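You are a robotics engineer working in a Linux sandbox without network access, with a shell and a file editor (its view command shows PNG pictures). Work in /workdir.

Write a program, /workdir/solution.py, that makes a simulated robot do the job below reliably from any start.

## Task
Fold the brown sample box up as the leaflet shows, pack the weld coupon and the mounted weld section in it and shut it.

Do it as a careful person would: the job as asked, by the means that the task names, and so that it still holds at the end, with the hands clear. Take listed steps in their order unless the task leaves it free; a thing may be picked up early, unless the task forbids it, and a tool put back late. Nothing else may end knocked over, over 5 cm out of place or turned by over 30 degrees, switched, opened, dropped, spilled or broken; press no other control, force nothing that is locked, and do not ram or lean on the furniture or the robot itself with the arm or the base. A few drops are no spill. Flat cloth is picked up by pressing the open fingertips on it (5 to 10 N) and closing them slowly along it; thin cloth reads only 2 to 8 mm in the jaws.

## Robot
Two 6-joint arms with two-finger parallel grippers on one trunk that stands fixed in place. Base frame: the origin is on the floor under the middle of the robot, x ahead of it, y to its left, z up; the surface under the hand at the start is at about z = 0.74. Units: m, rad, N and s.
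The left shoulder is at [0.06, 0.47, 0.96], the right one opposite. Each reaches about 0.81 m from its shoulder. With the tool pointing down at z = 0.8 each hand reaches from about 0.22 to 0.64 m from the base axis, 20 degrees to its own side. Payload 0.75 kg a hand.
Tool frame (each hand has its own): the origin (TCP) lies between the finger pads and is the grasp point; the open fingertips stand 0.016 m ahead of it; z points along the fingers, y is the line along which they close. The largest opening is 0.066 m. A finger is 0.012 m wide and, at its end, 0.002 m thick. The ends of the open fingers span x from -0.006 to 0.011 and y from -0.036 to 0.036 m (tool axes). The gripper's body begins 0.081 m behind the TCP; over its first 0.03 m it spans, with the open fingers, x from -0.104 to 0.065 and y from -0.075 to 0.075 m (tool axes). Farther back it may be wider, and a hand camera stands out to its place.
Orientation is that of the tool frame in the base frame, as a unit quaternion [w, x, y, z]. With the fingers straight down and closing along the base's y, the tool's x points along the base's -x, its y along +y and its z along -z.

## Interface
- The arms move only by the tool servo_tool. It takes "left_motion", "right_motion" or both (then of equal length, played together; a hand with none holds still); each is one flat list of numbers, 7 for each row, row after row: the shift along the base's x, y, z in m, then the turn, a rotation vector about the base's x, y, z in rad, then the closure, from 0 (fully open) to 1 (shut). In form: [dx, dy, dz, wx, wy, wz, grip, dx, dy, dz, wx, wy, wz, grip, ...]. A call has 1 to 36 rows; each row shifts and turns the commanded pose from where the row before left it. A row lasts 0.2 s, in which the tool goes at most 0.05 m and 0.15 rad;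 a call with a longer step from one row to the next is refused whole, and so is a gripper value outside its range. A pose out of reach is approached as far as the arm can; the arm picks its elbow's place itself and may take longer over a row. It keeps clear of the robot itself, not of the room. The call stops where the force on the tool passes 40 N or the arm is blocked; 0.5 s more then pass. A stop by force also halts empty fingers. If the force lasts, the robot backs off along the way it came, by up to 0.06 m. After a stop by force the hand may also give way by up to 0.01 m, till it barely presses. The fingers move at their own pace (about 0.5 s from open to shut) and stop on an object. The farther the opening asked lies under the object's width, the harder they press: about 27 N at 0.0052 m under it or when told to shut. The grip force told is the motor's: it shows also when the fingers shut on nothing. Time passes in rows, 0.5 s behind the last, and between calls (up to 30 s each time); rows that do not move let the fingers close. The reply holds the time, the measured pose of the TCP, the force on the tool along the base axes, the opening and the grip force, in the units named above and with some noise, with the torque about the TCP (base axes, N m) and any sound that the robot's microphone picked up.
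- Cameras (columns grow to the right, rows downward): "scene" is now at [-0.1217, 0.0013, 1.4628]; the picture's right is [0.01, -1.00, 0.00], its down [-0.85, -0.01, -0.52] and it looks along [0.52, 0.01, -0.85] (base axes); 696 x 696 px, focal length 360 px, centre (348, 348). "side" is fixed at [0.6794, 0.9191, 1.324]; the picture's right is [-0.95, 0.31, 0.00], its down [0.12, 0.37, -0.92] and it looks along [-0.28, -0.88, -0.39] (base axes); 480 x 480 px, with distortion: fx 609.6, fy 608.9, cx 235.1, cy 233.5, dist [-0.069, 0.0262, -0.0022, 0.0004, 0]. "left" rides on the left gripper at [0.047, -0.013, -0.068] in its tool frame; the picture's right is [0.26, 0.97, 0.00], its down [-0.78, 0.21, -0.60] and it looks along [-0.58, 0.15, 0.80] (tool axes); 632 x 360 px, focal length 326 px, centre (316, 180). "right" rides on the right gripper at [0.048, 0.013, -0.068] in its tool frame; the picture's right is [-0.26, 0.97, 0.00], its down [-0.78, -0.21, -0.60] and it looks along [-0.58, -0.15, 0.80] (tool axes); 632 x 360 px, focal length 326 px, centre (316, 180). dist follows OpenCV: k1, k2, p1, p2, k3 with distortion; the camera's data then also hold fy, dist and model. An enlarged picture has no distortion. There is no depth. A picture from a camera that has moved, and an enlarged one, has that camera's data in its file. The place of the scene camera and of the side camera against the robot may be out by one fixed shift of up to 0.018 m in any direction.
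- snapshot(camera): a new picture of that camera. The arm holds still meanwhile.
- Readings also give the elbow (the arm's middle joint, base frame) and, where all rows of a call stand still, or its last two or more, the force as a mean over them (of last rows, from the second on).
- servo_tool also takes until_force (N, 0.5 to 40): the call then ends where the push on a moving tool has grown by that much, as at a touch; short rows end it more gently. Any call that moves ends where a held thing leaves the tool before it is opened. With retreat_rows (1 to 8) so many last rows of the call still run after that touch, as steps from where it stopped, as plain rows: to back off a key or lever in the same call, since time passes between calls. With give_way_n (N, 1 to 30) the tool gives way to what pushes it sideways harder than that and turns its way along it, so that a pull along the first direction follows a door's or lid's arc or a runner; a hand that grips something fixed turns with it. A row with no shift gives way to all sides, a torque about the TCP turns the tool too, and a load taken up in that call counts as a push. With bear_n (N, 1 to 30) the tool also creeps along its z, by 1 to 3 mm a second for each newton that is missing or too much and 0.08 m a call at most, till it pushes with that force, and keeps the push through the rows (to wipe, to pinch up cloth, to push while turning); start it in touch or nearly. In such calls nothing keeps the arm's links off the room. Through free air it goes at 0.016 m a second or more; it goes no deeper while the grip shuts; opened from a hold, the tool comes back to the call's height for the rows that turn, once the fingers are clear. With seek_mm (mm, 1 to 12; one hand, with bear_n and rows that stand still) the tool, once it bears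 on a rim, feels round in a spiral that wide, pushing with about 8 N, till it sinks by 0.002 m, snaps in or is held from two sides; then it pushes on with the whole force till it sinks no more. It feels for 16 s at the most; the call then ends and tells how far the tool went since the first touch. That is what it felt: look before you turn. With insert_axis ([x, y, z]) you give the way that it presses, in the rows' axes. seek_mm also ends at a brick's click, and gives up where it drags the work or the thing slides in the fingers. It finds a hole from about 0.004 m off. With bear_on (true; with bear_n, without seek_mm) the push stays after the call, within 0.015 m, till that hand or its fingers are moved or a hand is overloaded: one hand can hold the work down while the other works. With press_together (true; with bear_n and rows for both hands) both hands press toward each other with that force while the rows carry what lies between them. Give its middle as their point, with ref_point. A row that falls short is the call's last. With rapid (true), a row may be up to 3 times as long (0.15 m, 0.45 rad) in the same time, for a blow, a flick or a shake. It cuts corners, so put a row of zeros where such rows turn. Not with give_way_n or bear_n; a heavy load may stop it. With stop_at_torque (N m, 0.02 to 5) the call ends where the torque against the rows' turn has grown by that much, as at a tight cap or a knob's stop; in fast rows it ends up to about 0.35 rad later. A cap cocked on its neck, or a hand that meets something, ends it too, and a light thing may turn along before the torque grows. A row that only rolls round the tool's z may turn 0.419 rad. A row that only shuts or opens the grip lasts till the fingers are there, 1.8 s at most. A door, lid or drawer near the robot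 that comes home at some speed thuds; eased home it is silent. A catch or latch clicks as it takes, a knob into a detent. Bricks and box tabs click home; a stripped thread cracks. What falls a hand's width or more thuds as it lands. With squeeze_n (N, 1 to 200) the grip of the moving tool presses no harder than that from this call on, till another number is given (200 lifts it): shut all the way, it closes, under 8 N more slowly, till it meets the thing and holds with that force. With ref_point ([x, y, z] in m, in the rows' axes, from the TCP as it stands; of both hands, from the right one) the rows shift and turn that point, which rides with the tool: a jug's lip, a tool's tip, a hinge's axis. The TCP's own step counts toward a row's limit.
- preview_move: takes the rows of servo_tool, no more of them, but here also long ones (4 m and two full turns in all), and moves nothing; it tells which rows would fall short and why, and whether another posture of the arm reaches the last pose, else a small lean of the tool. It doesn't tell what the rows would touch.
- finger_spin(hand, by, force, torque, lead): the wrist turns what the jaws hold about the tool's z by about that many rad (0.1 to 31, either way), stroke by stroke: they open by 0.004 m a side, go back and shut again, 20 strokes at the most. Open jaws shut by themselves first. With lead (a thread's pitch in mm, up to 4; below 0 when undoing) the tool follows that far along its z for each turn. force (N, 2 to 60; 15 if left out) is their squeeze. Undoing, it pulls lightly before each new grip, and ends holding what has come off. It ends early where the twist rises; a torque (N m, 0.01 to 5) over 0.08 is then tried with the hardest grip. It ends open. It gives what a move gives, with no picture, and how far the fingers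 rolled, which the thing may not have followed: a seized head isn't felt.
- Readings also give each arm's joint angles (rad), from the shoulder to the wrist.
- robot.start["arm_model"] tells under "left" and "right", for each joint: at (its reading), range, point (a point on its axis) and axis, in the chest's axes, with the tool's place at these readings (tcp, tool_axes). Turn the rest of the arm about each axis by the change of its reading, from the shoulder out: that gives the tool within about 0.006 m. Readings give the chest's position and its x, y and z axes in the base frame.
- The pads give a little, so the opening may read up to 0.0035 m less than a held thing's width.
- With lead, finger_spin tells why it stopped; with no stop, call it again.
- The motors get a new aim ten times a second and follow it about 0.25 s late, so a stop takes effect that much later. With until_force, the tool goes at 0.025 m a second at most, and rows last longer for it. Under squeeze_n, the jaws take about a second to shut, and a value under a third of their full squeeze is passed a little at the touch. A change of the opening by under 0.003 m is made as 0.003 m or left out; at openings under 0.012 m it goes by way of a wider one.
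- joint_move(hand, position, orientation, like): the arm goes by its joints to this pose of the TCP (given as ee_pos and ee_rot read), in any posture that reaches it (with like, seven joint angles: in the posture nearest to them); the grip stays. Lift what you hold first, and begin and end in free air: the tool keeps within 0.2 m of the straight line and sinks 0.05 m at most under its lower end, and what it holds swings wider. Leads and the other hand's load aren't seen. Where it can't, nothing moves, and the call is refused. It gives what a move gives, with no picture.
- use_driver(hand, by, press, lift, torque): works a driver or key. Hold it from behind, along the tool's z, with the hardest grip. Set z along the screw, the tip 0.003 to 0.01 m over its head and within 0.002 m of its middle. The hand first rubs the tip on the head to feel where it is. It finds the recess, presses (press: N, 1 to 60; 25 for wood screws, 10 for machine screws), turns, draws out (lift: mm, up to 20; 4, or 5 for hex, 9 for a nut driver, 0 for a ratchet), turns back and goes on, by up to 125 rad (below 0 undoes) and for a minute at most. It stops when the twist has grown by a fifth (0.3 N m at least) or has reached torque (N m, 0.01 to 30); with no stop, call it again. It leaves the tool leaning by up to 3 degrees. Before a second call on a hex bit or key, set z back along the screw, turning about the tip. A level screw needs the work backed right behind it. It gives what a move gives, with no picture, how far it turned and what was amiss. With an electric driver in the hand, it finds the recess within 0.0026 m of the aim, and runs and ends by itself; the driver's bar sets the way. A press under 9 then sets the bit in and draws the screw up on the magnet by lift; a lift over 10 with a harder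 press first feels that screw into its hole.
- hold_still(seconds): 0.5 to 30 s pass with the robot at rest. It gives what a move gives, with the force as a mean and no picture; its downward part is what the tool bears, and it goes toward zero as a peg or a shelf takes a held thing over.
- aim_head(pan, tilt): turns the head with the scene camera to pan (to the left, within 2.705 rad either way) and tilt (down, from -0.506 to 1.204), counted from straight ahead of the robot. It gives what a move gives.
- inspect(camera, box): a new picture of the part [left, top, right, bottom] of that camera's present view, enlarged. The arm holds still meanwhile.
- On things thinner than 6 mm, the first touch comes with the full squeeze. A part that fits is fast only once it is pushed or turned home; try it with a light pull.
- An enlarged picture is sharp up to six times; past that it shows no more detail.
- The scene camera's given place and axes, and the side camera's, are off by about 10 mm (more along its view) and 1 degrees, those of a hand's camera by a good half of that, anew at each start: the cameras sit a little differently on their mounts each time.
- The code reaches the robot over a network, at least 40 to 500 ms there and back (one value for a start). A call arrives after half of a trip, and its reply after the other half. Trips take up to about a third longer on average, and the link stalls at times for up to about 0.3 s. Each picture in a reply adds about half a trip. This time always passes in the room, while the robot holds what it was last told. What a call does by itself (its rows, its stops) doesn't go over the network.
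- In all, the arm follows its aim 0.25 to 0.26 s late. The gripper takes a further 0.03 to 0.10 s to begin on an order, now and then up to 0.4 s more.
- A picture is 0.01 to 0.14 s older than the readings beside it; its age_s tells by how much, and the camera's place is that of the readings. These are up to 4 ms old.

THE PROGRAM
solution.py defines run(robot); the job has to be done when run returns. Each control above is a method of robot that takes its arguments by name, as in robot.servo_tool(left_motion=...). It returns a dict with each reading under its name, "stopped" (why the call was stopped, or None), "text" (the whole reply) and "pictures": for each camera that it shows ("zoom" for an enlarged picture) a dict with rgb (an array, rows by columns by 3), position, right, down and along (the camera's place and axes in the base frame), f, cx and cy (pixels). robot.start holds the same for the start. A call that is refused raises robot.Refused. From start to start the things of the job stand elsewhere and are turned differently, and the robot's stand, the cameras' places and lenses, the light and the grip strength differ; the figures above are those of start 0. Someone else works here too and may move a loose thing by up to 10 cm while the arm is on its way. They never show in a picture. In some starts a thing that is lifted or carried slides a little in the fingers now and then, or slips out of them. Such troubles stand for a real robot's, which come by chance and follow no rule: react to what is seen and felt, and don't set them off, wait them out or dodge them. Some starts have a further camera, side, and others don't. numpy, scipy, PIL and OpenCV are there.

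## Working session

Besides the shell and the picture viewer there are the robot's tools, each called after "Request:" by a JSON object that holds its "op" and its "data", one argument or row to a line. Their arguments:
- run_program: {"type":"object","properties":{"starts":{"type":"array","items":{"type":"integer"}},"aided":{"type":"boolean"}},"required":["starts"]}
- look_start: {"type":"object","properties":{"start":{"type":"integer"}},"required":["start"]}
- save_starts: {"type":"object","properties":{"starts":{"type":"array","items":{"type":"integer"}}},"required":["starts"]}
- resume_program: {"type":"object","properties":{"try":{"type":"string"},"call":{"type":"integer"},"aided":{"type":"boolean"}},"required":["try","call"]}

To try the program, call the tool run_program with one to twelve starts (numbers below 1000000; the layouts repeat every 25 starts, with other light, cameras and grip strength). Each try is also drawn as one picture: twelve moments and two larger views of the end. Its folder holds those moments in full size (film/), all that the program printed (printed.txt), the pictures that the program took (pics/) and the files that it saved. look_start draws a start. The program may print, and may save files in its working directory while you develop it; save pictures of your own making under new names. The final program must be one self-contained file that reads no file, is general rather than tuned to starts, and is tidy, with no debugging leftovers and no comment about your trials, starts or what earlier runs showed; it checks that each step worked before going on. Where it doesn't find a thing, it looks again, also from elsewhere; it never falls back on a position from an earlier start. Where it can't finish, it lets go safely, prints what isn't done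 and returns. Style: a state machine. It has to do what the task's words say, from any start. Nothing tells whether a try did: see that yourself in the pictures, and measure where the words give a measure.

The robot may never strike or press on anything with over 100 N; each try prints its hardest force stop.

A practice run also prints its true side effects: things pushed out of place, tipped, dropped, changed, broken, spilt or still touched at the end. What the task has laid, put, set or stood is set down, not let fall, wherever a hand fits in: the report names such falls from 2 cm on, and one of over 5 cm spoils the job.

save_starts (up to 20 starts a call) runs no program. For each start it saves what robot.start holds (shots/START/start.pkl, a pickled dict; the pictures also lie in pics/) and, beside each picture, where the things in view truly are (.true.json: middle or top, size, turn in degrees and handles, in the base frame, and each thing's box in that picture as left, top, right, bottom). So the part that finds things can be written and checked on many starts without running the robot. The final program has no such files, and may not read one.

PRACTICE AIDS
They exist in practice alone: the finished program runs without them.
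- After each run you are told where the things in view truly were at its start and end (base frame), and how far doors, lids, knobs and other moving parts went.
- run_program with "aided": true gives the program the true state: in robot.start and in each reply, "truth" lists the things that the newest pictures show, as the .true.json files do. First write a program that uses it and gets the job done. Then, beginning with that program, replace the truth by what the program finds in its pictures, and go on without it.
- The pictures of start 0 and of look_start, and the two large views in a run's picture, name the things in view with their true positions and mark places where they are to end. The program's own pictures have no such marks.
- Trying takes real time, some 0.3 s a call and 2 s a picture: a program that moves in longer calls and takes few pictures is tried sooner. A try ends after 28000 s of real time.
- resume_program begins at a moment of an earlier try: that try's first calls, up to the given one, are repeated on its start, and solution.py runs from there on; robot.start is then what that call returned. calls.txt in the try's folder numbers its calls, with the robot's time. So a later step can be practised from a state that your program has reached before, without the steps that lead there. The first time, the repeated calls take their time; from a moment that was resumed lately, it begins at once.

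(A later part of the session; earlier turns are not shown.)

```bash
cd /workdir/dev; cat e_see.py f_room.py; cat lib.py last.sh sum.py t_plan.py
```

```text
# ---------------------------------------------------------------- pictures

NAMES = list(PANELS)
FINGER_END = {side: np.array([(x + k * half, side * (33 + y), z) for k in (-1, 1)
                              for x, z, half, ys in ((3.4, 16, 5, (0, 1.6)), (0.56, -34, 18.6, (4.16, 21.7))) for y in ys]) * MM
              for side in (-1, 1)}


def blurred(image, sigma):
    return cv2.GaussianBlur(image.astype(np.float32), (0, 0), sigma)


def sample(image, uv):
    uv = (uv - 0.5).astype(np.float32).reshape(len(uv), -1, 2)
    return cv2.remap(image, uv, None, cv2.INTER_LINEAR, borderMode=cv2.BORDER_REPLICATE)


class View:
    """A picture with its camera. `warm` is high on card and low on the table; `hidden` marks where the robot is in the way."""

    def __init__(self, picture):
        self.R = np.array([picture[axis] for axis in ("right", "down", "along")], float).T
        self.R, self.p = Rotation.from_matrix(self.R).as_matrix(), np.array(picture["position"], float)
        self.f, self.centre = picture["f"], np.array([picture["cx"], picture["cy"]])
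        self.rgb = blurred(picture["rgb"], 0.7)
        total = self.rgb.sum(2) + 30
        self.warm, self.light = (self.rgb[..., 0] - self.rgb[..., 2]) / total, np.log(total)
        self.size = np.array(total.shape[::-1])
        self.hidden = np.zeros(total.shape, np.float32)

    def shifted(self, fault):
        view = copy(self)
        view.p, view.R = self.p + fault[:3], rot(fault[3:]) @ self.R
        return view

    def project(self, points):
        seen = (points - self.p) @ self.R
        return seen[..., :2] / np.maximum(seen[..., 2:], 0.01) * self.f + self.centre

    def on_plane(self, uv, height):
        rays = np.concatenate([(uv - self.centre) / self.f, np.ones_like(uv[..., :1])], -1) @ self.R.T
        return self.p + rays * (height - self.p[2]) / np.minimum(rays[..., 2:], -0.02)

    def gradient(self, points, directions):
        """How the pictures of these points move along these directions when the points move."""
        seen = (points - self.p) @ self.R
        return (np.c_[directions, -np.sum(directions * seen[:, :2], 1) / seen[:, 2]] * self.f / seen[:, 2:]) @ self.R.T


def make_rims(step=0.005):
    """Points along the cut edges of all panels, on both faces: panel, point, the edge's outward normal and the face's."""
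    rims = []
    for number, (name, panel) in enumerate(PANELS.items()):
        for a, b in zip(panel.corners, np.roll(panel.corners, -1, 0)):
            out, count = unit(np.cross(b - a, UP)), round(np.linalg.norm(b - a) / step)
            for point in a + np.outer((np.arange(count) + 0.5) / max(count, 1), b - a):
                joined = any(p.solid.distance(point[None] + out * 0.001)[0] < 0 for n, p in PANELS.items() if n != name)
                rims += [(number, joined, *(point + face * CARD / 2), *out, *face) for face in (UP, -UP)]
    rims = np.array(rims)
    return rims[:, 0].astype(int), rims[:, 1] > 0, rims[:, 2:5], rims[:, 5:8], rims[:, 8:]


RIM_PANEL, RIM_JOINED, RIM_POINT, RIM_OUT, RIM_FACE = make_rims()
FLAT_OUTLINES = [ConvexHull(panel.corners[:, :2]).equations for panel in PANELS.values()]


def hits(frames, eye, points):
    """For each panel and each point, how far along the line of sight the panel lies, with the point at 1."""
    reach = np.full((len(frames), len(points)), np.inf)
    for row, (R, p), outline in zip(reach, frames, FLAT_OUTLINES):
        start, way = (eye - p) @ R, (points - eye) @ R
        share = (np.copysign(CARD / 2, start[2]) - start[2]) / (way[:, 2] + 1e-12)
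        inside = ((start[:2] + share[:, None] * way[:, :2]) @ outline[:, :2].T + outline[:, 2]).max(1) < 0
        row[inside & (share > 0)] = share[inside & (share > 0)]
    return reach


class Outline:
    """The box's visible edges in one view: their points, the panels they are on, and whether they stand against other card."""

    def __init__(self, view, box, margin=0.004):
        frames = [box.frame(name) for name in NAMES]
        R, p = (np.array(part)[RIM_PANEL] for part in zip(*frames))
        points, out, face = ((R @ v[..., None])[..., 0] for v in (RIM_POINT, RIM_OUT, RIM_FACE))
        points = points + p
        sight = unit(points - view.p)
        uv = view.project(points)
        keep = ((np.sum(out * sight, 1) * np.sum(face * sight, 1) < 0) & (sight @ view.R[:, 2] > 0.3)
                & ((uv > 4) & (uv < view.size - 4)).all(1) & (points[:, 2] > TABLE - 0.01))
        keep[keep] = sample(view.hidden, uv[keep])[:, 0] < 0.01
        points, out, face, sight, panel, joined = (v[keep] for v in (points, out, face, sight, RIM_PANEL, RIM_JOINED))
        along = np.cross(out, face)
        across = np.cross(sight, along)
        length = np.linalg.norm(across, axis=1)
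        across = across * np.sign(np.sum(across * (out + face), 1))[:, None] / (length[:, None] + 1e-9)
        near, far = (hits(frames, view.p, points + across * gap) for gap in (0.0003, margin))
        near[panel, np.arange(len(panel))] = np.inf
        behind = np.minimum(near.min(0), far.min(0))
        keep = (length > 0.25) & (behind > np.where(joined, 1.012, 1.003))
        self.points, self.panel, self.free = points[keep], panel[keep], np.isinf(behind[keep])
        self.uv = view.project(self.points)
        tangent = view.project(self.points + along[keep] * 0.001) - self.uv
        normal = unit(tangent[:, ::-1] * [1, -1])
        self.normal = normal * np.sign(np.sum(normal * (view.project(self.points + across[keep] * 0.001) - self.uv), 1))[:, None]

    def profile(self, view, reach):
        """How much each place across each edge looks like that edge, from 0 to 1."""
        steps = np.arange(-reach - 2, reach + 3)
        uv = self.uv[:, None] + self.normal[:, None] * steps[:, None]
        warm, light, hidden = (sample(image, uv) for image in (view.warm, view.light, view.hidden))
        cooler = np.tanh(np.maximum(0, warm[:, :-4] - warm[:, 4:] - 0.01) / 0.25)
        shaded = 0.6 * np.tanh(abs(light[:, 1:-3] - light[:, 3:-1]) / 0.25)
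        return np.where(self.free[:, None], cooler, shaded) * (np.maximum(hidden[:, :-4], hidden[:, 4:]) < 0.01)

    def match(self, view, reach):
        """For each edge point, how many pixels farther out the picture has it, and how sure that is."""
        likeness = self.profile(view, reach)
        rows, steps = np.arange(len(likeness)), np.arange(-reach, reach + 1)
        best = np.clip((likeness * np.exp(-0.7 * (steps / reach) ** 2)).argmax(1), 1, 2 * reach - 1)
        a, b, c = (likeness[rows, best + k] for k in (-1, 0, 1))
        return steps[best] + np.clip((c - a) / np.maximum(2 * (2 * b - a - c), 1e-3), -1, 1), np.clip((b - 0.08) / 0.3, 0, 1)


def silhouette(view, box, scale, border=0):
    mask = np.zeros((view.size[::-1] + 2 * border) // scale, np.uint8)
    for name, panel in PANELS.items():
        uv = (np.clip(view.project(box.point(name, panel.corners)), -4000, 4000) + border) / scale - 0.5
        cv2.fillPoly(mask, [np.int32(uv * 8)], 1, cv2.LINE_8, 3)
    return mask.astype(np.float32)


def robust_step(J, miss, sure, spread, prior, moved):
    """The change that takes away most of these misses while strays count little, and how surely it is known."""
    step = np.zeros(len(prior))
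    for tolerance in (3, 1.5, 1, 1, 1):
        weight = sure / (1 + ((miss - J @ step) / (tolerance * spread)) ** 2) / spread ** 2
        information = J.T @ (J * weight[:, None]) + prior
        step = np.linalg.solve(information, J.T @ (weight * miss) - prior @ moved)
    return step, information


# ---------------------------------------------------------------- finding things

LEAFLET = np.array([(x, y, TABLE + z) for x in (-0.21, 0.21) for y, z in ((0, 0), (0.08, 0.265), (0.1, 0.265), (0.193, 0))])
IN_SIGHT = 0.235
NEARBY = np.array([(x, y, TABLE) for x in (IN_SIGHT, 0.85) for y in (-0.62, 0.55)])


def cover(mask, view, points, value=1):
    """Paints the picture of a convex body."""
    points = points[(points - view.p) @ view.R[:, 2] > 0.03]
    if len(points) > 2:
        cv2.fillConvexPoly(mask, cv2.convexHull(np.int32(np.clip(view.project(points), -4000, 4000))), value)
    return mask


def hide_robot(view, arms):
    cube = np.array(list(product((-1, 1), repeat=3)))
    cover(view.hidden, view, PLATFORM.corners * [0.9, 1, 1] + [0.02, 0, 0])
    for hand, arm in arms.items():
        joints = forward(hand, arm.q)[3][1:4]
        hand_parts = [part.corners for part in PALM] + [finger_points(side, arm.grip) for side in (-1, 1)]
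        for points, radius in [(joints[:2], 0.04), (joints[1:], 0.04)] + [(part @ arm.R.T + arm.p, 0.007) for part in hand_parts]:
            cover(view.hidden, view, (points[:, None] + cube * radius).reshape(-1, 3))
    return view


class Plane:
    """A view laid out flat on a level plane, with rows along the base's x and columns along its y."""

    def __init__(self, view, height=TABLE, cell=0.004, corners=((0.1, -0.9), (1.0, 0.8))):
        self.cell, self.origin = cell, np.array(corners[0], float)
        self.xy = np.stack(np.meshgrid(*(np.arange(a, b, cell) for a, b in zip(*corners)), indexing="ij"), -1)
        uv = view.project(np.dstack([self.xy, np.full(self.xy.shape[:2], height)]))
        self.rgb, self.warm, self.light = (sample(image, uv) for image in (view.rgb, view.warm, view.light))
        self.known = (sample(view.hidden, uv) < 0.01) & ((uv > 1) & (uv < view.size - 1)).all(-1)

    def stencil(self, polygons, yaw, radius):
        mask = np.zeros((2 * radius + 1,) * 2, np.uint8)
        for corners in polygons:
            cells = np.array(corners)[:, :2] @ turn(2, yaw)[:2, :2].T / self.cell + radius
            cv2.fillPoly(mask, [np.int32(cells[:, ::-1] * 8)], 1, cv2.LINE_8, 3)
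        return mask.astype(np.float32)

    def search(self, layers, yaws, allowed=lambda yaw: 1):
        """The place where each layer's polygons best cover that layer's map, and the score there."""
        radius = int(max(np.linalg.norm(np.array(c)[:, :2], axis=1).max() for _, polygons in layers for c in polygons) / self.cell) + 1
        best = (-np.inf, None)
        for yaw in yaws:
            score = allowed(yaw)
            for image, polygons in layers:
                stencil = self.stencil(polygons, yaw, radius)
                score = score * np.maximum(0, cv2.filter2D(np.float32(image * self.known), -1, stencil / stencil.sum(),
                                                           borderType=cv2.BORDER_CONSTANT))
            cell = np.unravel_index(score.argmax(), score.shape)
            if score[cell] > best[0]:
                best = (score[cell], Place(*self.xy[cell], yaw))
        return best


def rectangle(xs, ys):
    return [(xs[0], ys[0]), (xs[1], ys[0]), (xs[1], ys[1]), (xs[0], ys[1])]


class Colours:
    """The table's and the card's colour in one camera, taken from the cool and the warm end of what lies near the robot."""

    def __init__(self, plane):
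        near = plane.known & (abs(plane.xy - [0.45, -0.05]) < [0.18, 0.4]).all(-1)
        low, high = np.percentile(plane.warm[near], (15, 93))
        self.table, self.card = (np.median(plane.rgb[near & (abs(plane.warm - end) < 0.02)], 0) for end in (low, high))
        self.low, self.span = low, high - low

    def warmth(self, picture):
        """0 on the table and 1 on card."""
        return (picture.warm - self.low) / self.span

    def green(self, picture):
        rgb = picture.rgb / self.table
        return (2 * rgb[..., 1] - rgb[..., 0] - rgb[..., 2]) / (rgb.sum(-1) + 0.3)

    def bright(self, picture):
        return picture.light - np.log(self.table.sum() + 30)

    def on_table(self, picture):
        return (abs(self.warmth(picture)) < 0.16) & (abs(self.green(picture)) < 0.025) & (abs(self.bright(picture) + 0.05) < 0.36)

    def on_card(self, picture):
        return (self.warmth(picture) > 0.65) & (self.green(picture) < 0.04) & (self.bright(picture) > -0.6)


def find_blank(plane, colours):
    """The places at which the flat blank may lie, one for each way round."""
    card = colours.on_card(plane) - 1.0 * colours.on_table(plane) - 0.4 * ~colours.on_card(plane)
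    shape = [(card, [panel.corners for panel in PANELS.values()])]
    place = plane.search(shape, rad(np.arange(0, 360, 5)))[1]
    return [plane.search(shape, place.yaw + rad(np.arange(-4, 5, 2) + way))[1] for way in (0, 180)]


def find_leaflet(plane, colours):
    white = 1.0 * ((colours.bright(plane) > 0.3) & (colours.warmth(plane) < 0.75))
    table = colours.on_table(plane)
    layers = [(white - table, [rectangle((-0.21, 0.21), (0, 0.014))]), (white - 2 * table, [rectangle((-0.21, 0.21), (0, 0.2))]),
              (table - white + 0.5 * colours.on_card(plane), [rectangle((-0.21, 0.21), (-0.018, -0.004))])]

    def facing(yaw):
        return unit(plane.xy) @ turn(2, yaw)[:2, 1] > 0.75

    place = plane.search(layers, rad(np.arange(-170, -10, 3)), facing)[1]
    return plane.search(layers, place.yaw + rad(np.arange(-2, 3)), facing)


def find_table(plane, colours, place):
    """The edges of the table round the box: those sides of its outline beyond which the floor shows."""
    table = colours.on_table(plane) & plane.known
    top = cv2.morphologyEx(np.uint8(table), cv2.MORPH_OPEN, np.ones((7, 7)))
    labels = cv2.connectedComponents(top)[1]
    near = np.linalg.norm(plane.xy - place.p[:2], axis=-1) < 0.36
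    points = plane.xy[np.isin(labels, labels[near & (top > 0)])].astype(np.float32)
    floor = plane.known & ~table & ~colours.on_card(plane)
    edges = [(-1, 0, IN_SIGHT)]
    corners = cv2.approxPolyDP(cv2.convexHull(points), 0.008, True)[:, 0]
    for a, b in zip(corners, np.roll(corners, -1, 0)):
        out = unit((b - a)[::-1] * [1, -1])
        out = out * np.sign(out @ (a - corners.mean(0)))
        cells = np.clip(np.int32((np.linspace(a, b, 40) + out * 0.02 - plane.origin) / plane.cell), 0, np.array(floor.shape) - 1)
        if np.linalg.norm(b - a) > 0.15 and floor[tuple(cells.T)].mean() > 0.6:
            edges.append((*out, 0.008 - out @ a))
    return edges
import sys,os,json,glob,pickle
os.environ.setdefault('OMP_NUM_THREADS','1')
for _f in os.environ.get('LIB','a_geo.py b_arm.py c_plan.py d_ops.py').split():
    exec(compile(open('/workdir/dev/'+_f).read(),_f,'exec'))
np.set_printoptions(precision=3,suppress=True,linewidth=200)
def load(f):
    c={k:(np.array(v) if isinstance(v,list) else v) for k,v in json.load(open(f[:-4]+'.json')).items()}
    c['rgb']=cv2.imread(f)[:,:,::-1].copy(); return c
def proj(c,P):
    d=np.asarray(P,float)-c['position']; z=d@c['along']
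    return np.stack([c['cx']+c['f']*(d@c['right'])/z,c['cy']+c.get('fy',c['f'])*(d@c['down'])/z],-1)
def readlog(run):
    out=[]
    with open(f'{run}/log.pkl','rb') as f:
        while True:
            try: out.append(pickle.load(f))
            except EOFError: return out
def pose_of(d,h):
    w,x,y,z=d[h+'_ee_rot']; return np.array(d[h+'_ee_pos']),Rotation.from_quat([x,y,z,w]).as_matrix()
def sheet(ims,cols,path='/tmp/a.png'):
    H=max(i.shape[0] for i in ims); W=max(i.shape[1] for i in ims); rows=-(-len(ims)//cols)
    S=np.zeros((rows*H,cols*W,3),np.uint8)
    for k,i in enumerate(ims): S[k//cols*H:k//cols*H+i.shape[0],k%cols*W:k%cols*W+i.shape[1]]=i if i.ndim==3 else i[...,None]
    cv2.imwrite(path,S[:,:,::-1])
def shots(run):
    """(log entry with accumulated truth under 'T', picture) for each picture taken"""
    F=[f for f in sorted(glob.glob(f'{run}/pics/*.png'),key=lambda f:int(os.path.basename(f).split('_')[0])) if not os.path.basename(f).startswith('000')]
    T={}; D=[]; last={}
    for d in readlog(run):
        last.update({k:v for k,v in d.items() if k.startswith(('left_','right_'))}); d.update(last)
        for t in d.get('truth',[]): T[t['name']]=t
        d['T']=dict(T)
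        if d['pics'] and d['call']!='start': D.append(d)
    return list(zip(D,F[-len(D):]))
#!/bin/bash
# last.sh            -> notes only; last.sh A B [run] -> calls A..B
cd /workdir; R=${3:-$(ls -d runs/* | tail -1)}
if [ -z "$1" ]; then echo $R $(date +%T); grep -v '^[0-9]' $R/out.txt | cut -c1-200 | tr -s ' '; grep -v '^ *[~^]' $R/printed.txt | tail -4 | cut -c1-200
else awk -v a=$1 -v b=$2 '/^[0-9]/{n=$1} n>=a&&n<=b' $R/out.txt | cut -c1-220 | tr -s ' '; fi
"""sum.py RUNPREFIX [n]: one line per job"""
import sys,glob,re
for R in sorted(glob.glob(f'/workdir/runs/{sys.argv[1]}*')):
    print('==',R[14:]); line=''
    for l in open(R+'/out.txt'):
        if l[0].isdigit(): continue
        l=l.strip()
        if l.startswith('do '):
            if line: print(line)
            w=l.split(' |')[0]; w=re.sub(r' [lr] dir.*','',w); w=re.sub(r' cpu=\d+| move the box','',w); line=w[3:].replace('right ','R').replace('left ','L')
        elif l.startswith('look'): line+=' => '+' '.join(l.split()[2:])
        else: line+=' !'+l[:150]
    print(line)
"""planner dry run with ideal outcomes: t_plan.py STARTS"""
import os; os.environ['LIB']='a_geo.py b_arm.py c_plan.py d_ops.py e_see.py f_room.py g_cal.py i_eyes.py j_main.py'
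exec(open('/workdir/dev/lib.py').read())
import time
R=pickle.load(open('/workdir/dev/rooms2.pkl','rb'))
SH={'right ':'R','left ':'L','front ':'f','back ':'b','inner wall':'roll','mounted weld section':'sec','weld coupon':'cou','side':'s','ear':'e','wing':'w','wall':'w'}
def short(n):
    for a,b in SH.items(): n=n.replace(a,b)
    return n
class Sim(Packer):
    def __init__(s,n):
        E,L,T=R[n]; s.tries=Counter(); s.fixtures=Room(E,[Solid(Place(*L).world(LEAFLET),1)]); s.box=Box(); b=T['brown sample box']; s.rng=np.random.default_rng(n)
        s.place=Place(*b['centre'][:2],rad(b['yaw'])); s.items={k:Item(k,Place(*T[k]['centre'][:2],rad(T[k]['yaw']))) for k in SIZES}; s.packed=set(); s.job=s.goal=None; s.out=[]
    def look(s):
        s.job=None; s.packed-={i.name for i in s.loose}; s.box=s.loaded(SIZES)
        return s.move if s.goal and s.place.apart(s.goal)>0.03 else s.choose
    def work(s):
        j,p=s.job,s.plan
        if j.way:
            new=j.way[-1].then(Place(*s.rng.normal(0,0.003,2),s.rng.normal(0,0.02)))
            for k,i in s.items.items():
                if i.base>TABLE: s.items[k]=Item(k,new.then(s.place.of(i.place)),i.base)
            s.place=new; s.out.append(f"{type(j).__name__[0]}{p.cost:.0f}({new.p[0]*100:.0f},{new.p[1]*100:.0f},{deg(new.yaw)%360:.0f})")
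        else:
            s.note_done(j,p); s.out.append(('PARK-' if getattr(j,'base',0)==TABLE else '')+f"{short(j.name)}:{p.cost:.1f}")
        s.box=j.outcome; return s.look
    def finish(s): return None
    def run(s):
        st=s.choose; s.t0=time.process_time()
        try:
            while st:
                st=st()
                if len(s.out)>60 or time.process_time()-s.t0>240: raise Stuck('endless')
        except Stuck as e: s.out.append('STUCK '+str(e))
if __name__=='__main__':
  for n in map(int,sys.argv[1:]):
    t=time.process_time(); s=Sim(n); s.run(); print(n,f'{time.process_time()-t:.0f}s',' '.join(s.out),flush=True)
```

```bash
cd /workdir/dev; ./last.sh 82 136 runs/048_start2 | cut -c1-200; ls ../runs/048_start2 ../runs/048_start2/film
```

```text
83 travel r[-1 323 97] e[-1 0 -3] F[3 1 1] | l[0 103 103] e[0 0 -3] F[3 -9 1] 
85 touch l[-1 99 10] e[-1 -4 -4] F[2 -7 2] 
86 settle l[-1 105 14] e[-1 2 1] F[3 -8 1] 
87 touch l[-1 107 9] e[-1 4 1] F[3 -8 3] 
88 touch l[-2 108 5] e[-2 5 0] F[-1 2 1] 
89 touch l[-2 108 5] e[-2 5 3] F[1 -5 3] 
90 press l[-2 108 4] e[-2 5 -1] F[-2 6 22] 
91 touch r[0 332 8] e[0 1 -1] F[-2 -1 2] 
92 touch r[0 331 1] e[0 0 -2] F[1 1 2] 
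93 touch r[0 331 -1] e[0 0 0] F[6 0 7] 
94 touch r[0 331 -1] e[0 0 3] F[8 0 11] 
95 meet_edge r[0 331 0] e[0 1 1] F[0 0 -2] 
96 meet_edge r[-2 325 0] e[-2 -4 0] F[1 0 0] | l[-2 108 4] e[-2 5 -1] F[-1 3 25] 
97 meet_edge r[-1 321 0] e[-1 -2 0] F[1 2 1] | l[-2 108 4] e[-2 5 -1] F[-1 2 24] 
98 meet_edge r[-1 321 0] e[-1 1 0] F[0 4 1] | l[-2 108 4] e[-2 5 -1] F[0 -1 23] 
99 meet_edge r[-2 320 0] e[-2 0 1] F[5 7 1] | l[-1 107 4] e[-1 4 -1] F[-1 -4 23] box=(384,-7,-162.0,0) 
100 meet_edge r[-2 320 1] e[-2 1 1] F[4 8 1] | l[-1 107 4] e[-1 4 -1] F[2 -7 23] 
101 perform r[-2 315 46] e[0 1 -3] F[2 8 -2] lid=13.3 fl=2.7 
102 perform r[3 272 89] e[5 -24 -5] F[0 0 -3] lid=2.1 fl=0.8 
lid: the lid's edge slipped off the fingertip
103 give_up r[3 272 90] e[5 -24 -4] F[-1 0 -3] | l[-1 107 4] e[-1 4 -1] F[1 -8 24] 
104 let_go r[3 272 108] e[0 0 -2] F[-2 0 -3] | l[-1 105 19] e[0 -2 -5] F[-2 6 -3] 
105 leave r[3 272 118] e[0 0 -2] F[0 1 -4] | l[0 105 119] e[1 -2 -1] F[0 1 -3] 
106 travel r[246 390 272] e[1 -1 -2] F[-3 -1 1] | l[-29 -439 272] e[-1 0 -2] F[-3 3 0] 
 look 108 lid=2.1 box=(384,-7,-162.0,0)
 do 108 t=190 cpu=12 RaiseLid lid 0.4 (380,-3,199) r dir-90 tilt12 q[19 37 93 16 50 -10] | l dir90 tilt30 q[-56 61 54 -13 37 -126] |
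109 travel r[0 321 106] e[0 -1 -2] F[4 0 1] | l[1 106 104] e[1 3 -1] F[2 -8 1] 
111 touch l[0 101 11] e[0 -2 -3] F[1 -5 2] 
112 settle l[0 103 12] e[0 0 -2] F[2 -7 1] 
113 touch l[-1 104 8] e[-1 1 1] F[1 -3 2] 
114 touch l[-1 104 5] e[-1 1 1] F[1 -7 3] 
115 touch l[-1 106 5] e[-1 3 3] F[2 -7 4] box=(384,-8,-162.0,0) 
116 press l[-1 106 4] e[-1 3 -1] F[1 2 22] 
117 touch r[0 330 7] e[0 0 -2] F[-1 0 1] 
118 settle r[0 329 7] e[0 -1 -2] F[2 0 2] 
119 touch r[0 330 3] e[0 0 0] F[2 0 2] 
120 touch r[1 330 0] e[1 0 0] F[4 0 2] 
121 touch r[0 330 -1] e[0 0 2] F[6 0 8] 
122 meet_edge r[0 331 0] e[0 1 0] F[2 -1 -2] 
123 meet_edge r[-1 326 0] e[-1 -3 0] F[1 -1 1] | l[-1 107 4] e[-1 4 -1] F[-2 4 24] 
124 meet_edge r[0 322 0] e[-1 -3 1] F[3 1 1] | l[-1 106 4] e[-1 3 -1] F[-1 -1 23] 
125 meet_edge r[-1 321 0] e[-1 1 1] F[3 5 1] | l[-1 106 4] e[-1 3 -1] F[-3 10 22] 
126 meet_edge r[-1 321 0] e[-1 1 1] F[3 6 2] | l[-1 106 4] e[-1 3 -1] F[-4 8 23] 
127 meet_edge r[-1 321 0] e[-2 1 1] F[1 9 2] | l[-1 106 4] e[-1 3 -1] F[-1 -2 23] box=(384,-8,-161.0,0) 
128 perform r[-1 314 44] e[0 1 -2] F[2 8 -2] lid=15.5 
129 perform r[-2 286 87] e[0 -9 -2] F[-1 4 -1] lid=32.6 fl=3.2 
130 perform r[3 250 120] e[4 -16 -7] F[-1 0 -3] lid=48.1 
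lid: the lid's edge slipped off the fingertip
131 give_up r[3 249 121] e[5 -17 -6] F[-2 1 -3] | l[-1 106 4] e[-1 3 -1] F[-2 -1 22] 
132 let_go r[2 251 138] e[-1 2 -3] F[-2 1 -4] | l[0 105 19] e[0 -1 -5] F[-1 6 -3] fw=1.8 bw=6.3 lid=35.6 Lfe=1.5 box=(380,1,-162.0,3) 
133 leave r[2 251 139] e[-2 2 -2] F[-1 0 -2] | l[0 105 119] e[0 -1 -1] F[0 2 -3] bw=4.8 lid=31.2 fl=2.3 box=(376,14,-162.0,4) 
134 travel r[246 392 272] e[0 0 -2] F[-4 1 1] | l[-31 -437 271] e[-1 0 -3] F[-3 2 1] lid=14.0 fl=1.3 box=(372,21,-162.0,0) 
 look 136 bw=4.8 lid=14.0 Lfe=1.3 fl=1.3 box=(372,21,-162.0,0)
 do 136 t=229 cpu=15 FoldOver left side 2.2 (368,26,198) l dir45 tilt42 q[-27 56 65 -47 67 -121] | r dir-120 tilt15 q[35 33 98 17 39 33] |
../runs/048_start2:
calls.txt
film
film.png
log.pkl
out.txt
pics
printed.txt
solution.py
state.pkl

../runs/048_start2/film:
00_0s.png
01_56s.png
02_102s.png
03_162s.png
04_242s.png
05_352s.png
06_445s.png
07_574s.png
08_669s.png
09_749s.png
10_838s.png
11_929s.png
```

```bash
cd /workdir/dev; python3 sum.py 048 | cut -c1-170; for s in 7 14 15; do echo == $s; grep -n -A32 "RaiseLid" ../runs/048_start$s/out.txt | grep -E "RaiseLid|meet_edge|perform|lid:" | cut -d- -f2- | cut -c1-150 | tr -s ' ' | head -28; done
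```

```text
== 048_start14
 !calibrated 64 (367,-95,136) (369,-98,136) [[-1.0, 0.0, 0.24], [-0.72, 0.7, 0.17], [0.7, 0.72, -0.78]] [[[0.76, -0.08], [0.49, -0.41]]] => box=(369,-98,136.0,0) !item mo
66 t=119 Drag 3.4 (367,-95,136) ->(347,-5,196) => box=(376,-17,162.0,0) !item weld coupon (559,119,324) 0 (556,109,336)
81 t=155 Drag 0.6 (373,-13,162) ->(347,-5,196) !move the box: stopped in row 11 (right hand): the force on the tool passed its limit at 40 N (the readings are from after 
97 t=185 Drag 0.6 (374,-9,174) ->(347,-5,196) => box=(371,-4,-173.0,0)
113 t=216 Drag 0.6 (368,-0,187) ->(347,-5,196) => box=(365,-2,-169.0,0)
128 t=246 Drag 0.6 (363,2,191) ->(347,-5,196) => box=(359,-5,-167.0,0)
143 t=276 RaiseLid lid 0.2 (357,-2,193)  => lid=22.1 fl=1.2 box=(358,-3,-167.0,0)
175 t=327 Drag 3.2 (356,0,194) ->(416,-90,174) => box=(416,-86,180.0,0)
190 t=354 Drag 1.3 (415,-82,180) ->(496,-120,144) => Rbe=1.3 Lbe=1.3 box=(488,-122,153.0,0)
205 t=382 Drag 1.0 (487,-118,153) ->(496,-120,144) => lid=23.5 box=(498,-124,148.0,0)
220 t=406 FoldOver Rside 1.0 (496,-119,148)  => Rs=86.8 Rbe=-12.7 Ls=1.3 lid=19.8 Rfe=-12.7 box=(500,-124,148.0,0)
256 t=473 Transfer weld coupon 1.1 (498,-119,148)  => 
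273 t=507 Carry 0.0 (498,-119,148) ->(398,31,218) => box=(403,26,-143.0,0)
284 t=532 FoldOver Lside 1.4 (401,30,217)  => Ls=84.1 Lbe=-4.9 Lfe=-4.9 box=(401,24,-143.0,0)
320 t=603 FoldEar Lfront ear 0.6 (398,28,217)  => Lfe=88.4 box=(400,23,-142.0,0)
340 t=643 Carry 0.0 (397,27,218) ->(437,27,158) => bw=-1.2 Rs=85.8 lid=21.2 box=(441,23,158.0,0)
351 t=664 FoldEar Rfront ear 0.8 (438,27,159)  => bw=-0.0 Rs=87.1 Rfe=89.5 box=(441,24,158.0,0)
369 t=701 FoldOver front wall 0.5 (438,28,159)  => fw=45.4 lid=20.2 wt=1.3 iw=1.3 box=(440,22,159.0,0)
405 t=759 RollFront inner wall 0.4 (437,26,159)  => Rs=89.7 Ls=89.2 fw=89.6 wt=75.2 Lfe=89.6 iw=103.6 box=(443,18,157.0,0)
430 t=808 FoldEar Lback ear 1.6 (441,22,157)  => Lbe=85.8 lid=21.2 wt=76.2 box=(444,19,155.0,0)
449 t=849 Carry 0.2 (441,23,156) ->(481,23,36) => bw=-1.2 Rs=88.5 iw=102.5 box=(484,23,35.0,0)
460 t=877 FoldEar Rback ear 0.8 (481,28,36)  => bw=-0.0 Rbe=87.5 box=(481,21,36.0,0)
479 t=916 Carry 0.0 (479,25,36) ->(539,-65,56) => bw=-1.3 box=(539,-69,56.0,0)
490 t=943 FoldOver Rwing 0.8 (537,-64,56)  => lid=19.1 Rw=95.0 Lw=1.4 box=(537,-71,55.0,0)
525 t=1010 FoldOver Lwing 1.3 (535,-66,55)  => box=(536,-70,55.0,0)
558 t=1068 FoldOver Lwing 1.3 (534,-65,55)  => box=(535,-68,55.0,0)
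591 t=1127 FoldOver Lwing 1.3 (533,-63,55)  => box=(533,-67,55.0,0)
626 t=1188 FoldOver Lwing 1.3 (531,-62,55)  => box=(532,-67,55.0,0)
660 t=1247 FoldOver Lwing 1.4 (530,-62,55)  => box=(531,-67,54.0,0)
695 t=1308 FoldOver Lwing 1.4 (529,-62,55)  => box=(530,-66,54.0,0) !cannot go on: 'left wing' has been tried 6 times !not done: fold the left wing, fold the flap, fold t
== 048_start15
 !calibrated 65 (343,-78,324) (339,-80,324) [[-1.0, 0.0, 0.24]] [[[0.66, 0.28], [0.67, -0.14]]] => box=(339,-80,-36.0,0) !item mounted weld section (355,332,161) 0 !item 
67 t=131 RaiseLid lid 0.5 (343,-78,324)  => fl=1.2 lid=22.4 box=(340,-79,-36.0,0)
98 t=184 Drag 1.3 (344,-77,324) ->(384,-107,334) => box=(375,-103,-31.0,0)
113 t=210 FoldOver Rside 1.1 (379,-101,329)  => Ls=1.3 Lbe=1.3 lid=20.3 Rs=87.1 Rbe=-13.1 Rfe=-13.1 box=(372,-99,-32.0,0)
154 t=284 Carry 2.0 (376,-97,328) ->(456,-7,358) => bw=-1.3 Rs=85.4 box=(452,-8,-2.0,0) !cannot go on: the hands cannot reach the box for 'left side' !not done: fold the 
== 048_start2
 !calibrated 63 (441,-76,198) (444,-81,198) [[-1.0, 0.0, 0.24], [-0.01, 1.0, -0.53], [1.0, 0.03, -0.95]] [[[0.65, 0.07], [0.68, -0.35]]] => box=(444,-81,-162.0,0) !item m
65 t=113 Drag 0.0 (441,-76,198) ->(361,14,198) => box=(384,-8,-162.0,0)
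82 t=153 RaiseLid lid 0.5 (381,-4,199)  !lid: the lid's edge slipped off the fingertip => lid=2.1 box=(384,-7,-162.0,0)
108 t=190 RaiseLid lid 0.4 (380,-3,199)  !lid: the lid's edge slipped off the fingertip => bw=4.8 lid=14.0 Lfe=1.3 fl=1.3 box=(372,21,-162.0,0)
136 t=229 FoldOver Lside 2.2 (368,26,198)  => bw=-0.0 box=(360,15,-160.0,0)
174 t=296 Drag 0.9 (356,19,201) ->(496,-71,181) !move the box: stopped in row 12 (left hand): the force on the tool passed its limit at 40 N (the readings are from after 
190 t=331 Drag 0.4 (404,3,198) ->(496,-71,181) => lid=15.2 box=(500,-67,-178.0,0)
207 t=362 FoldOver Rside 1.3 (497,-62,182)  => Rs=88.0 Rfe=-16.9 Rbe=-16.9 Ls=1.3 box=(501,-70,-179.0,0)
244 t=424 Carry 0.0 (497,-64,182) ->(377,-34,212) => Rs=85.3 bw=-1.0 box=(379,-37,-150.0,0)
255 t=445 FoldOver Lside 1.2 (375,-32,211)  => bw=-0.0 Ls=86.8 Lfe=-13.0 Lbe=-13.0 box=(377,-39,-149.0,0)
295 t=515 FoldEar Lfront ear 0.7 (374,-35,211)  => Lfe=88.6 box=(376,-38,-148.0,0)
313 t=551 Carry 0.0 (372,-34,212) ->(452,-4,152) => box=(459,-8,152.0,0)
324 t=573 FoldEar Rfront ear 0.7 (455,-3,152)  => Rs=86.8 Rfe=92.3 box=(455,-8,153.0,0)
344 t=612 FoldOver front wall 1.9 (451,-3,153)  => fw=45.5 wt=1.4 iw=1.4 box=(455,-9,153.0,0)
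382 t=668 RollFront inner wall 0.6 (452,-4,153)  !inner wall: stopped in row 4 (left hand): the force on the tool passed its limit at 50 N (the readings are from after th
407 t=706 RollFront inner wall 0.7 (442,-42,153)  => wt=32.5 iw=3.4 lid=16.5 box=(448,-51,152.0,0)
433 t=749 RollFront inner wall 0.7 (445,-46,152)  => box=(444,-56,152.0,0)
460 t=793 RollFront inner wall 0.7 (440,-51,152)  => box=(440,-58,153.0,0)
488 t=840 RollFront inner wall 0.7 (436,-54,153)  => box=(438,-60,154.0,0)
513 t=882 RollFront inner wall 0.7 (435,-55,154)  => box=(436,-62,154.0,0) !cannot go on: 'inner wall' has been tried 6 times !not done: fold the inner wall, fold the rig
== 048_start7
 !calibrated 65 (485,46,161) (488,43,161) [[-1.0, 0.0, 0.24], [1.0, 0.08, -0.93], [0.0, 1.0, -0.64], [0.0, -1.0, -0.63]] [[[0.69, 0.3], [0.65, -0.12]]] => box=(488,43,161
67 t=138 RaiseLid lid 0.2 (485,46,161)  => lid=5.5 box=(487,44,161.0,0)
98 t=199 RaiseLid lid 0.2 (484,47,161)  => lid=23.3 fl=1.3 box=(485,46,161.0,0)
126 t=249 FoldOver Rside 2.7 (483,49,161)  => Rbe=-11.0 Rs=86.1 lid=21.3 Rfe=-11.0 Ls=1.4 box=(486,43,160.0,0)
163 t=323 Carry 0.0 (483,46,160) ->(363,46,210) => box=(367,44,-149.0,0)
174 t=346 FoldOver Lside 1.1 (364,47,211)  => Rs=85.1 lid=20.1 Lbe=-13.8 Ls=87.4 Lfe=-13.9 box=(366,43,-150.0,0)
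210 t=420 FoldEar Lfront ear 0.5 (363,45,211)  => Lfe=90.4 box=(365,43,-149.0,0)
228 t=459 Carry 0.0 (362,45,211) ->(442,45,161) => bw=-1.3 Rs=83.5 lid=21.1 box=(443,43,162.0,0)
238 t=481 FoldEar Rfront ear 0.8 (441,46,162)  => bw=-0.0 Rs=86.4 Rfe=90.0 box=(443,44,162.0,0)
257 t=521 FoldOver front wall 1.3 (441,46,162)  !front wall: stopped in row 2 (right hand): the force on the tool passed its limit at 44 N (the readings are from after th
284 t=564 FoldOver front wall 1.0 (439,45,163)  => lid=20.5 wt=1.3 fw=44.5 box=(439,39,163.0,0)
321 t=627 RollFront inner wall 0.4 (437,42,163)  => Rs=89.6 lid=22.2 iw=102.3 wt=76.6 fw=89.6 Ls=89.8 box=(443,34,160.0,0)
348 t=676 Carry 0.0 (440,37,160) ->(400,-23,170) => bw=-1.0 box=(404,-25,171.0,0)
359 t=700 FoldEar Lback ear 0.5 (402,-22,171)  => bw=-0.0 Rs=88.6 Lbe=87.0 wt=77.6 Ls=88.5 box=(405,-26,170.0,0)
379 t=750 Carry 0.8 (402,-23,170) ->(422,37,10) => bw=-1.3 box=(424,38,10.0,0)
390 t=785 FoldEar Rback ear 0.5 (421,41,11)  => Rbe=85.1 bw=-0.0 box=(425,37,12.0,0)
411 t=836 Carry 0.2 (422,40,12) ->(522,10,72) => bw=-1.4 box=(522,6,72.0,0)
421 t=862 FoldOver Lwing 0.7 (520,9,72)  => Rw=1.4 lid=19.6 Lw=95.8 box=(523,8,72.0,0)
455 t=926 FoldOver Rwing 0.9 (520,11,72)  => 
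488 t=988 FoldOver Rwing 0.9 (520,11,72)  => box=(522,8,72.0,0)
521 t=1049 FoldOver Rwing 0.9 (519,10,72)  => box=(520,6,71.0,0)
555 t=1112 FoldOver Rwing 1.0 (517,9,71)  => iw=101.3 box=(519,6,71.0,0)
589 t=1175 FoldOver Rwing 1.1 (517,9,71)  !right wing: stopped in row 3 (right hand): the force on the tool passed its limit at 41 N (the readings are from after the stop
612 t=1212 FoldOver Rwing 1.1 (516,9,71)  => box=(520,6,70.0,0) !cannot go on: 'right wing' has been tried 6 times !not done: fold the right wing, fold the flap, fold the
== 7
90 tilt12 q[32 28 115 16 29 38] | l dir120 tilt30 q[-48 59 58 -24 40 -100] |
81 meet_edge r[0 331 0] e[0 1 0] F[1 1 -2] 
82 meet_edge r[1 329 -1] e[0 -1 0] F[4 6 6] | l[-2 104 4] e[-2 1 -1] F[1 -1 26] 
83 meet_edge r[1 324 1] e[0 -4 1] F[2 4 2] | l[-2 104 4] e[-2 1 -1] F[1 -3 25] 
84 meet_edge r[1 322 0] e[0 0 0] F[4 9 6] | l[-2 104 4] e[-2 1 -1] F[-1 -2 22] 
85 meet_edge r[0 321 0] e[0 1 0] F[3 14 6] | l[-2 104 4] e[-2 1 -1] F[-7 -1 24] 
86 meet_edge r[0 321 0] e[0 1 0] F[6 17 9] | l[-2 104 4] e[-2 1 -1] F[-6 -2 24] 
87 perform r[0 316 44] e[0 1 -4] F[1 10 -2] lid=12.8 fl=2.7 
88 perform r[0 299 91] e[0 2 -3] F[2 12 1] lid=27.2 fl=4.7 
89 perform r[7 261 129] e[7 -8 -4] F[3 5 0] lid=4.6 fl=0.7 
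90 perform r[7 225 156] e[7 -5 -7] F[3 4 0] 
91 perform 
92 perform r[1 229 162] e[1 -1 -1] F[-4 -6 -2] | l[-2 104 4] e[-2 1 -1] F[-1 1 25] 
90 tilt12 q[32 25 115 14 32 39] | l dir120 tilt30 q[-48 58 59 -24 39 -100] |
108 perform r[0 329 10] e[0 -1 0] F[0 0 2] 
109 meet_edge r[-1 328 10] e[-1 -1 0] F[0 -1 -3] 
110 meet_edge r[0 325 10] e[0 -2 0] F[3 3 1] | l[-4 104 4] e[-4 1 -1] F[-2 1 21] 
111 meet_edge r[0 320 9] e[0 -4 0] F[1 3 2] | l[-4 104 4] e[-4 1 -1] F[-5 2 21] 
112 meet_edge r[0 317 8] e[0 -1 -1] F[2 8 3] | l[-4 104 4] e[-4 1 -1] F[-1 -1 22] 
113 meet_edge r[0 317 6] e[0 2 -2] F[2 12 3] | l[-4 103 4] e[-4 0 -1] F[1 -3 24] box=(487,45,161.0,0) 
114 meet_edge r[-1 317 7] e[-1 2 -1] F[5 14 1] | l[-4 103 4] e[-4 0 -1] F[-4 -3 22] 
115 perform r[-1 309 48] e[0 1 -2] F[2 11 -2] lid=17.8 box=(486,45,161.0,0) 
116 perform r[0 283 89] e[0 -6 -1] F[-2 3 -3] lid=33.2 fl=2.9 
117 perform r[5 257 121] e[6 -5 -3] F[1 5 1] lid=45.6 
118 perform r[5 226 145] e[5 -2 -7] F[3 7 0] lid=57.5 
119 perform 
120 perform r[1 229 146] e[2 2 -6] F[0 -1 -3] | l[-4 103 4] e[-4 0 -1] F[-5 3 21] 
129 perform r[1 204 13] e[1 -1 2] F[-1 -1 1] bw=-2.5 lid=14.6 box=(485,45,161.0,7) 
== 14
2,193) r dir-90 tilt12 q[21 31 108 18 41 -7] | l dir90 tilt30 q[-57 58 60 -17 35 -119] |
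158 meet_edge r[1 330 -1] e[1 0 0] F[0 -1 -2] 
159 meet_edge r[0 326 0] e[-2 -2 0] F[2 1 2] | l[-2 107 5] e[-2 4 -1] F[-2 8 23] 
160 meet_edge r[1 323 0] e[-1 -2 0] F[4 3 2] | l[-2 107 5] e[-2 4 -1] F[-3 10 20] 
161 meet_edge r[0 323 0] e[-1 1 0] F[3 5 2] | l[-2 106 5] e[-2 3 -1] F[-3 7 22] 
162 meet_edge r[0 323 0] e[-1 1 0] F[4 6 3] | l[-2 106 5] e[-2 3 -1] F[0 1 22] box=(359,-5,-167.0,0) 
163 meet_edge r[0 322 -1] e[-2 1 0] F[7 9 3] | l[-2 106 4] e[-2 3 -1] F[-2 1 23] 
164 perform r[0 317 45] e[0 0 -3] F[1 8 -3] lid=13.3 fl=2.2 
165 perform r[0 300 89] e[0 2 -4] F[2 10 0] lid=27.2 
166 perform r[0 271 130] e[0 2 -2] F[2 8 2] lid=42.2 box=(359,-4,-167.0,0) 
167 perform r[0 234 162] e[0 2 -1] F[3 6 6] lid=56.7 
168 perform 
169 perform r[0 233 163] e[0 1 0] F[0 1 -2] | l[-2 105 4] e[-2 2 -1] F[-2 6 25] lid=22.1 fl=1.2 
== 15
78,324) l dir-40 tilt18 q[-30 46 79 -19 44 17] | r dir120 tilt30 q[48 47 82 35 31 120] |
81 meet_edge l[0 331 2] e[0 0 1] F[8 1 -3] 
82 meet_edge l[0 327 1] e[0 -3 0] F[3 1 -2] | r[2 106 5] e[2 3 0] F[0 -4 28] 
83 meet_edge l[0 327 1] e[0 1 0] F[6 4 -2] | r[2 106 5] e[2 3 0] F[0 -3 28] 
84 meet_edge l[0 326 1] e[0 1 0] F[5 5 -1] | r[2 106 5] e[2 3 0] F[0 -4 27] 
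85 meet_edge l[0 326 1] e[0 2 0] F[4 8 -1] | r[2 106 5] e[2 3 0] F[-1 -2 27] 
86 meet_edge l[0 326 1] e[0 1 1] F[1 10 -1] | r[2 106 5] e[2 3 0] F[1 -5 26] 
87 perform l[0 320 47] e[-1 0 -3] F[0 9 -4] fl=2.3 lid=13.3 box=(341,-77,-36.0,0) 
88 perform l[-1 304 92] e[-1 2 -3] F[0 8 0] lid=27.5 
89 perform l[-1 276 132] e[-1 2 -2] F[0 6 1] lid=42.1 
90 perform l[0 237 165] e[0 1 0] F[0 4 3] lid=57.3 
91 perform 
92 perform l[-1 236 164] e[-1 1 -1] F[8 -1 0] | r[2 106 5] e[2 3 0] F[0 3 28] fl=1.2 lid=22.5 
```

```bash
cd /workdir/dev; ./last.sh 382 433 runs/048_start2 | cut -c1-170 | grep -v -E "touch|travel"; ./last.sh 405 430 runs/048_start14 | cut -c1-170 | grep -v -E "touch|travel"
```

```text
386 settle r[-31 50 13] e[-1 0 0] F[0 -1 1] 
391 press r[-31 48 4] e[-1 -2 0] F[0 -1 28] 
392 perform l[18 -174 59] e[-2 0 2] F[-1 0 2] w48 
393 settle l[20 -174 55] e[0 0 -1] F[-2 0 1] w48 
394 perform l[20 -77 81] e[0 6 1] F[9 -4 0] w48 | r[-31 48 4] e[-1 -2 0] F[1 0 26] fw=90.5 wt=8.9 iw=7.6 Lfe=90.1 box=(457,-8,152.0,0) 
395 perform l[31 -34 58] e[11 34 -9] F[3 -2 4] w48 | r[-31 48 4] e[-1 -2 -1] F[-1 1 28] Rfe=94.2 wt=69.1 iw=12.5 Ls=86.7 Lfe=95.0 
396 perform l[30 -44 46] e[10 17 -6] F[7 2 16] w48 | r[-31 48 4] e[-1 -2 -1] F[-2 -3 28] Rs=90.0 Rfe=89.0 fw=78.8 wt=93.3 Ls=90.0 Lfe=89.0 
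397 perform l[30 -44 46] e[10 17 0] F[4 6 17] w48 | r[-32 48 4] e[-2 -2 -1] F[-2 -7 28] 
398 perform r[-31 48 4] e[-1 -2 -1] F[-1 -2 19] 
399 perform l[20 -50 46] e[0 -7 20] F[20 -10 26] w34 wt=90.8 iw=16.8 box=(461,-11,151.0,0) 
400 perform l[19 -73 48] e[-1 -2 42] F[3 -2 4] w35 fw=80.9 wt=92.1 iw=12.4 box=(462,-12,151.0,0) stopped in row 4 (left hand): the force on the tool passed its limit at 5
inner wall: stopped in row 4 (left hand): the force on the tool passed its limit at 50 N (the readings are from after the stop); the commanded pose is now the measured on
401 give_up l[18 -74 50] e[-1 -1 2] F[2 -1 2] w47 | r[-36 50 5] e[0 0 0] F[-1 -1 2] Rs=88.4 fw=83.6 wt=87.5 iw=10.7 Ls=88.3 
402 let_go l[18 -76 68] e[-1 -2 -2] F[-1 0 -2] w47 | r[-35 52 19] e[1 2 -6] F[-2 -6 -4] fw=73.0 wt=71.2 iw=8.4 Ls=87.1 box=(457,-22,151.0,0) 
403 leave l[16 -75 116] e[-2 -1 -4] F[-1 0 -3] w47 | r[-36 51 114] e[0 1 -6] F[-1 -1 -4] fw=50.6 wt=52.0 iw=5.4 lid=15.9 box=(446,-46,153.0,0) 
405 home r[-22 459 270] e[1 4 -4] F[0 0 0] 
 look 407 Rs=88.3 Rfe=89.3 fw=50.6 wt=52.0 iw=5.4 box=(446,-46,153.0,0)
 item mounted weld section (489,247,234) 0 (572,239,240)
 do 407 t=706 cpu=28 RollFront inner wall 0.7 (442,-42,153) l dir180 tilt14 q[-42 47 63 4 57 -17] | r dir-60 tilt30 q[33 44 89 43 40 62] |
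414 press r[-32 46 4] e[-2 -4 -1] F[0 0 29] 
415 perform l[0 -119 66] e[0 -1 -4] F[0 0 1] w47 
416 settle l[1 -119 66] e[1 -1 -5] F[2 -1 0] w47 
417 perform l[3 -71 82] e[3 12 2] F[8 -4 1] w47 | r[-32 46 4] e[-2 -4 -1] F[-1 0 28] fw=67.7 wt=60.6 
418 perform l[21 -23 57] e[21 45 -10] F[6 -3 4] w47 | r[-32 46 4] e[-2 -4 -1] F[-1 0 25] wt=88.3 iw=9.5 
419 perform l[17 -36 49] e[17 24 -3] F[5 5 17] w47 | r[-32 45 4] e[-2 -5 -1] F[0 -1 26] Rs=90.6 Rfe=87.8 fw=51.5 wt=102.1 iw=11.3 Ls=90.6 Lfe=87.8 
420 perform l[8 -88 25] e[8 -27 -21] F[-1 1 2] w47 | r[-32 46 4] e[-2 -4 -1] F[-1 -3 27] Rs=88.4 fw=38.7 wt=56.3 iw=5.0 Ls=87.1 
421 perform r[-32 46 4] e[-2 -4 -1] F[-1 -3 18] 
422 perform l[7 -54 32] e[7 -11 6] F[9 -5 1] w32 fw=75.8 wt=51.7 
423 perform l[11 -90 3] e[11 -19 -3] F[2 -4 21] w30 fw=56.8 wt=73.1 iw=7.1 
424 perform l[-1 -82 28] e[-1 -4 22] F[-3 1 -4] w2 Rfe=89.3 fw=86.3 wt=10.5 iw=-0.9 Lfe=89.2 box=(450,-49,151.0,0) 
425 perform l[-2 -88 27] e[-2 -10 21] F[-4 -1 0] fw=75.0 wt=8.3 
426 perform l[-1 -80 28] e[-1 -2 22] F[6 -4 1] w2 fw=90.5 wt=10.3 
427 perform l[-1 -80 26] e[-1 -2 20] F[1 -2 0] w59 fw=54.2 wt=30.8 iw=3.1 
428 let_go l[-3 -81 53] e[-3 0 7] F[0 0 -1] w59 | r[-35 47 23] e[0 -2 -2] F[-2 -4 -3] fw=53.2 wt=31.8 box=(449,-51,151.0,0) 
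429 leave l[0 -82 119] e[1 -2 -1] F[0 0 -3] w59 | r[-37 48 118] e[-2 -1 -2] F[0 -2 -4] fw=50.0 box=(448,-51,152.0,0) 
431 home l[366 -336 270] e[2 -2 -4] F[0 0 1] w59 
 look 433 wt=32.5 iw=3.4 lid=16.5 box=(448,-51,152.0,0)
 do 433 t=749 cpu=29 RollFront inner wall 0.7 (445,-46,152) l dir180 tilt14 q[-40 47 62 3 57 -13] | r dir-60 tilt30 q[33 44 90 43 39 62] |
409 settle r[2 103 9] e[2 3 -3] F[1 5 2] 
413 press r[0 98 3] e[0 -2 0] F[0 -1 26] 
414 perform l[-1 -173 56] e[-1 1 0] F[-1 0 3] w48 
415 perform l[-1 -75 82] e[-1 8 1] F[8 -5 0] w48 | r[0 99 2] e[0 -1 -1] F[-1 2 30] fw=90.5 wt=9.5 Lfe=90.6 iw=8.1 box=(441,21,158.0,1) 
416 perform l[11 -38 61] e[11 30 -6] F[2 -5 4] w48 | r[0 99 2] e[0 -1 -1] F[2 7 26] wt=64.8 Rfe=104.7 Lfe=99.0 iw=12.5 box=(441,21,158.0,0) 
417 perform l[12 -44 43] e[12 17 -10] F[0 4 7] w49 | r[0 99 2] e[0 -1 -1] F[0 -1 28] Rs=89.8 Ls=89.8 fw=83.8 wt=92.4 Rfe=89.2 Lfe=89.2 iw=16.0 
418 perform l[13 -51 36] e[13 10 -11] F[-3 8 6] w49 | r[0 99 2] e[0 -1 -1] F[0 -1 30] fw=84.8 wt=85.5 iw=37.7 
419 perform r[0 99 2] e[0 -1 -1] F[0 -2 23] 
420 perform l[3 -42 36] e[3 1 9] F[7 -3 5] w32 fw=90.4 wt=87.0 Rfe=92.6 Lfe=93.0 iw=36.2 
421 perform l[14 -69 2] e[14 2 -4] F[-1 2 18] w28 fw=88.6 wt=96.8 Rfe=89.5 Lfe=89.6 iw=59.4 
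422 perform l[4 -76 15] e[4 2 9] F[-4 3 -6] w9 bw=3.8 fw=89.9 wt=70.7 iw=109.5 box=(445,18,156.0,4) 
423 perform l[7 -75 6] e[7 3 0] F[-10 5 -13] w13 bw=-0.1 wt=69.0 iw=106.7 box=(443,20,157.0,0) 
424 perform l[5 -76 19] e[5 2 13] F[14 -6 2] w9 bw=4.7 wt=72.3 iw=107.9 box=(444,19,157.0,5) 
425 perform l[0 -76 20] e[0 2 14] F[5 -1 0] w60 bw=-0.0 wt=74.9 iw=104.0 box=(444,19,157.0,0) 
426 let_go l[-1 -73 40] e[-1 3 0] F[-1 1 -3] w60 | r[-1 101 23] e[1 2 1] F[-2 -3 -3] box=(443,18,157.0,0) 
427 leave l[-1 -72 121] e[-1 3 1] F[-1 0 -3] w60 | r[0 101 119] e[2 2 -1] F[0 -1 -4] 
 look 430 Rs=89.7 Ls=89.2 fw=89.6 wt=75.2 Lfe=89.6 iw=103.6 box=(443,18,157.0,0)
 do 430 t=808 cpu=36 FoldEar left back ear 1.6 (441,22,157) r dir90 tilt10 q[41 61 43 -4 85 -30] | l dir150 tilt15 q[-49 43 86 -2 36 -114] |
```

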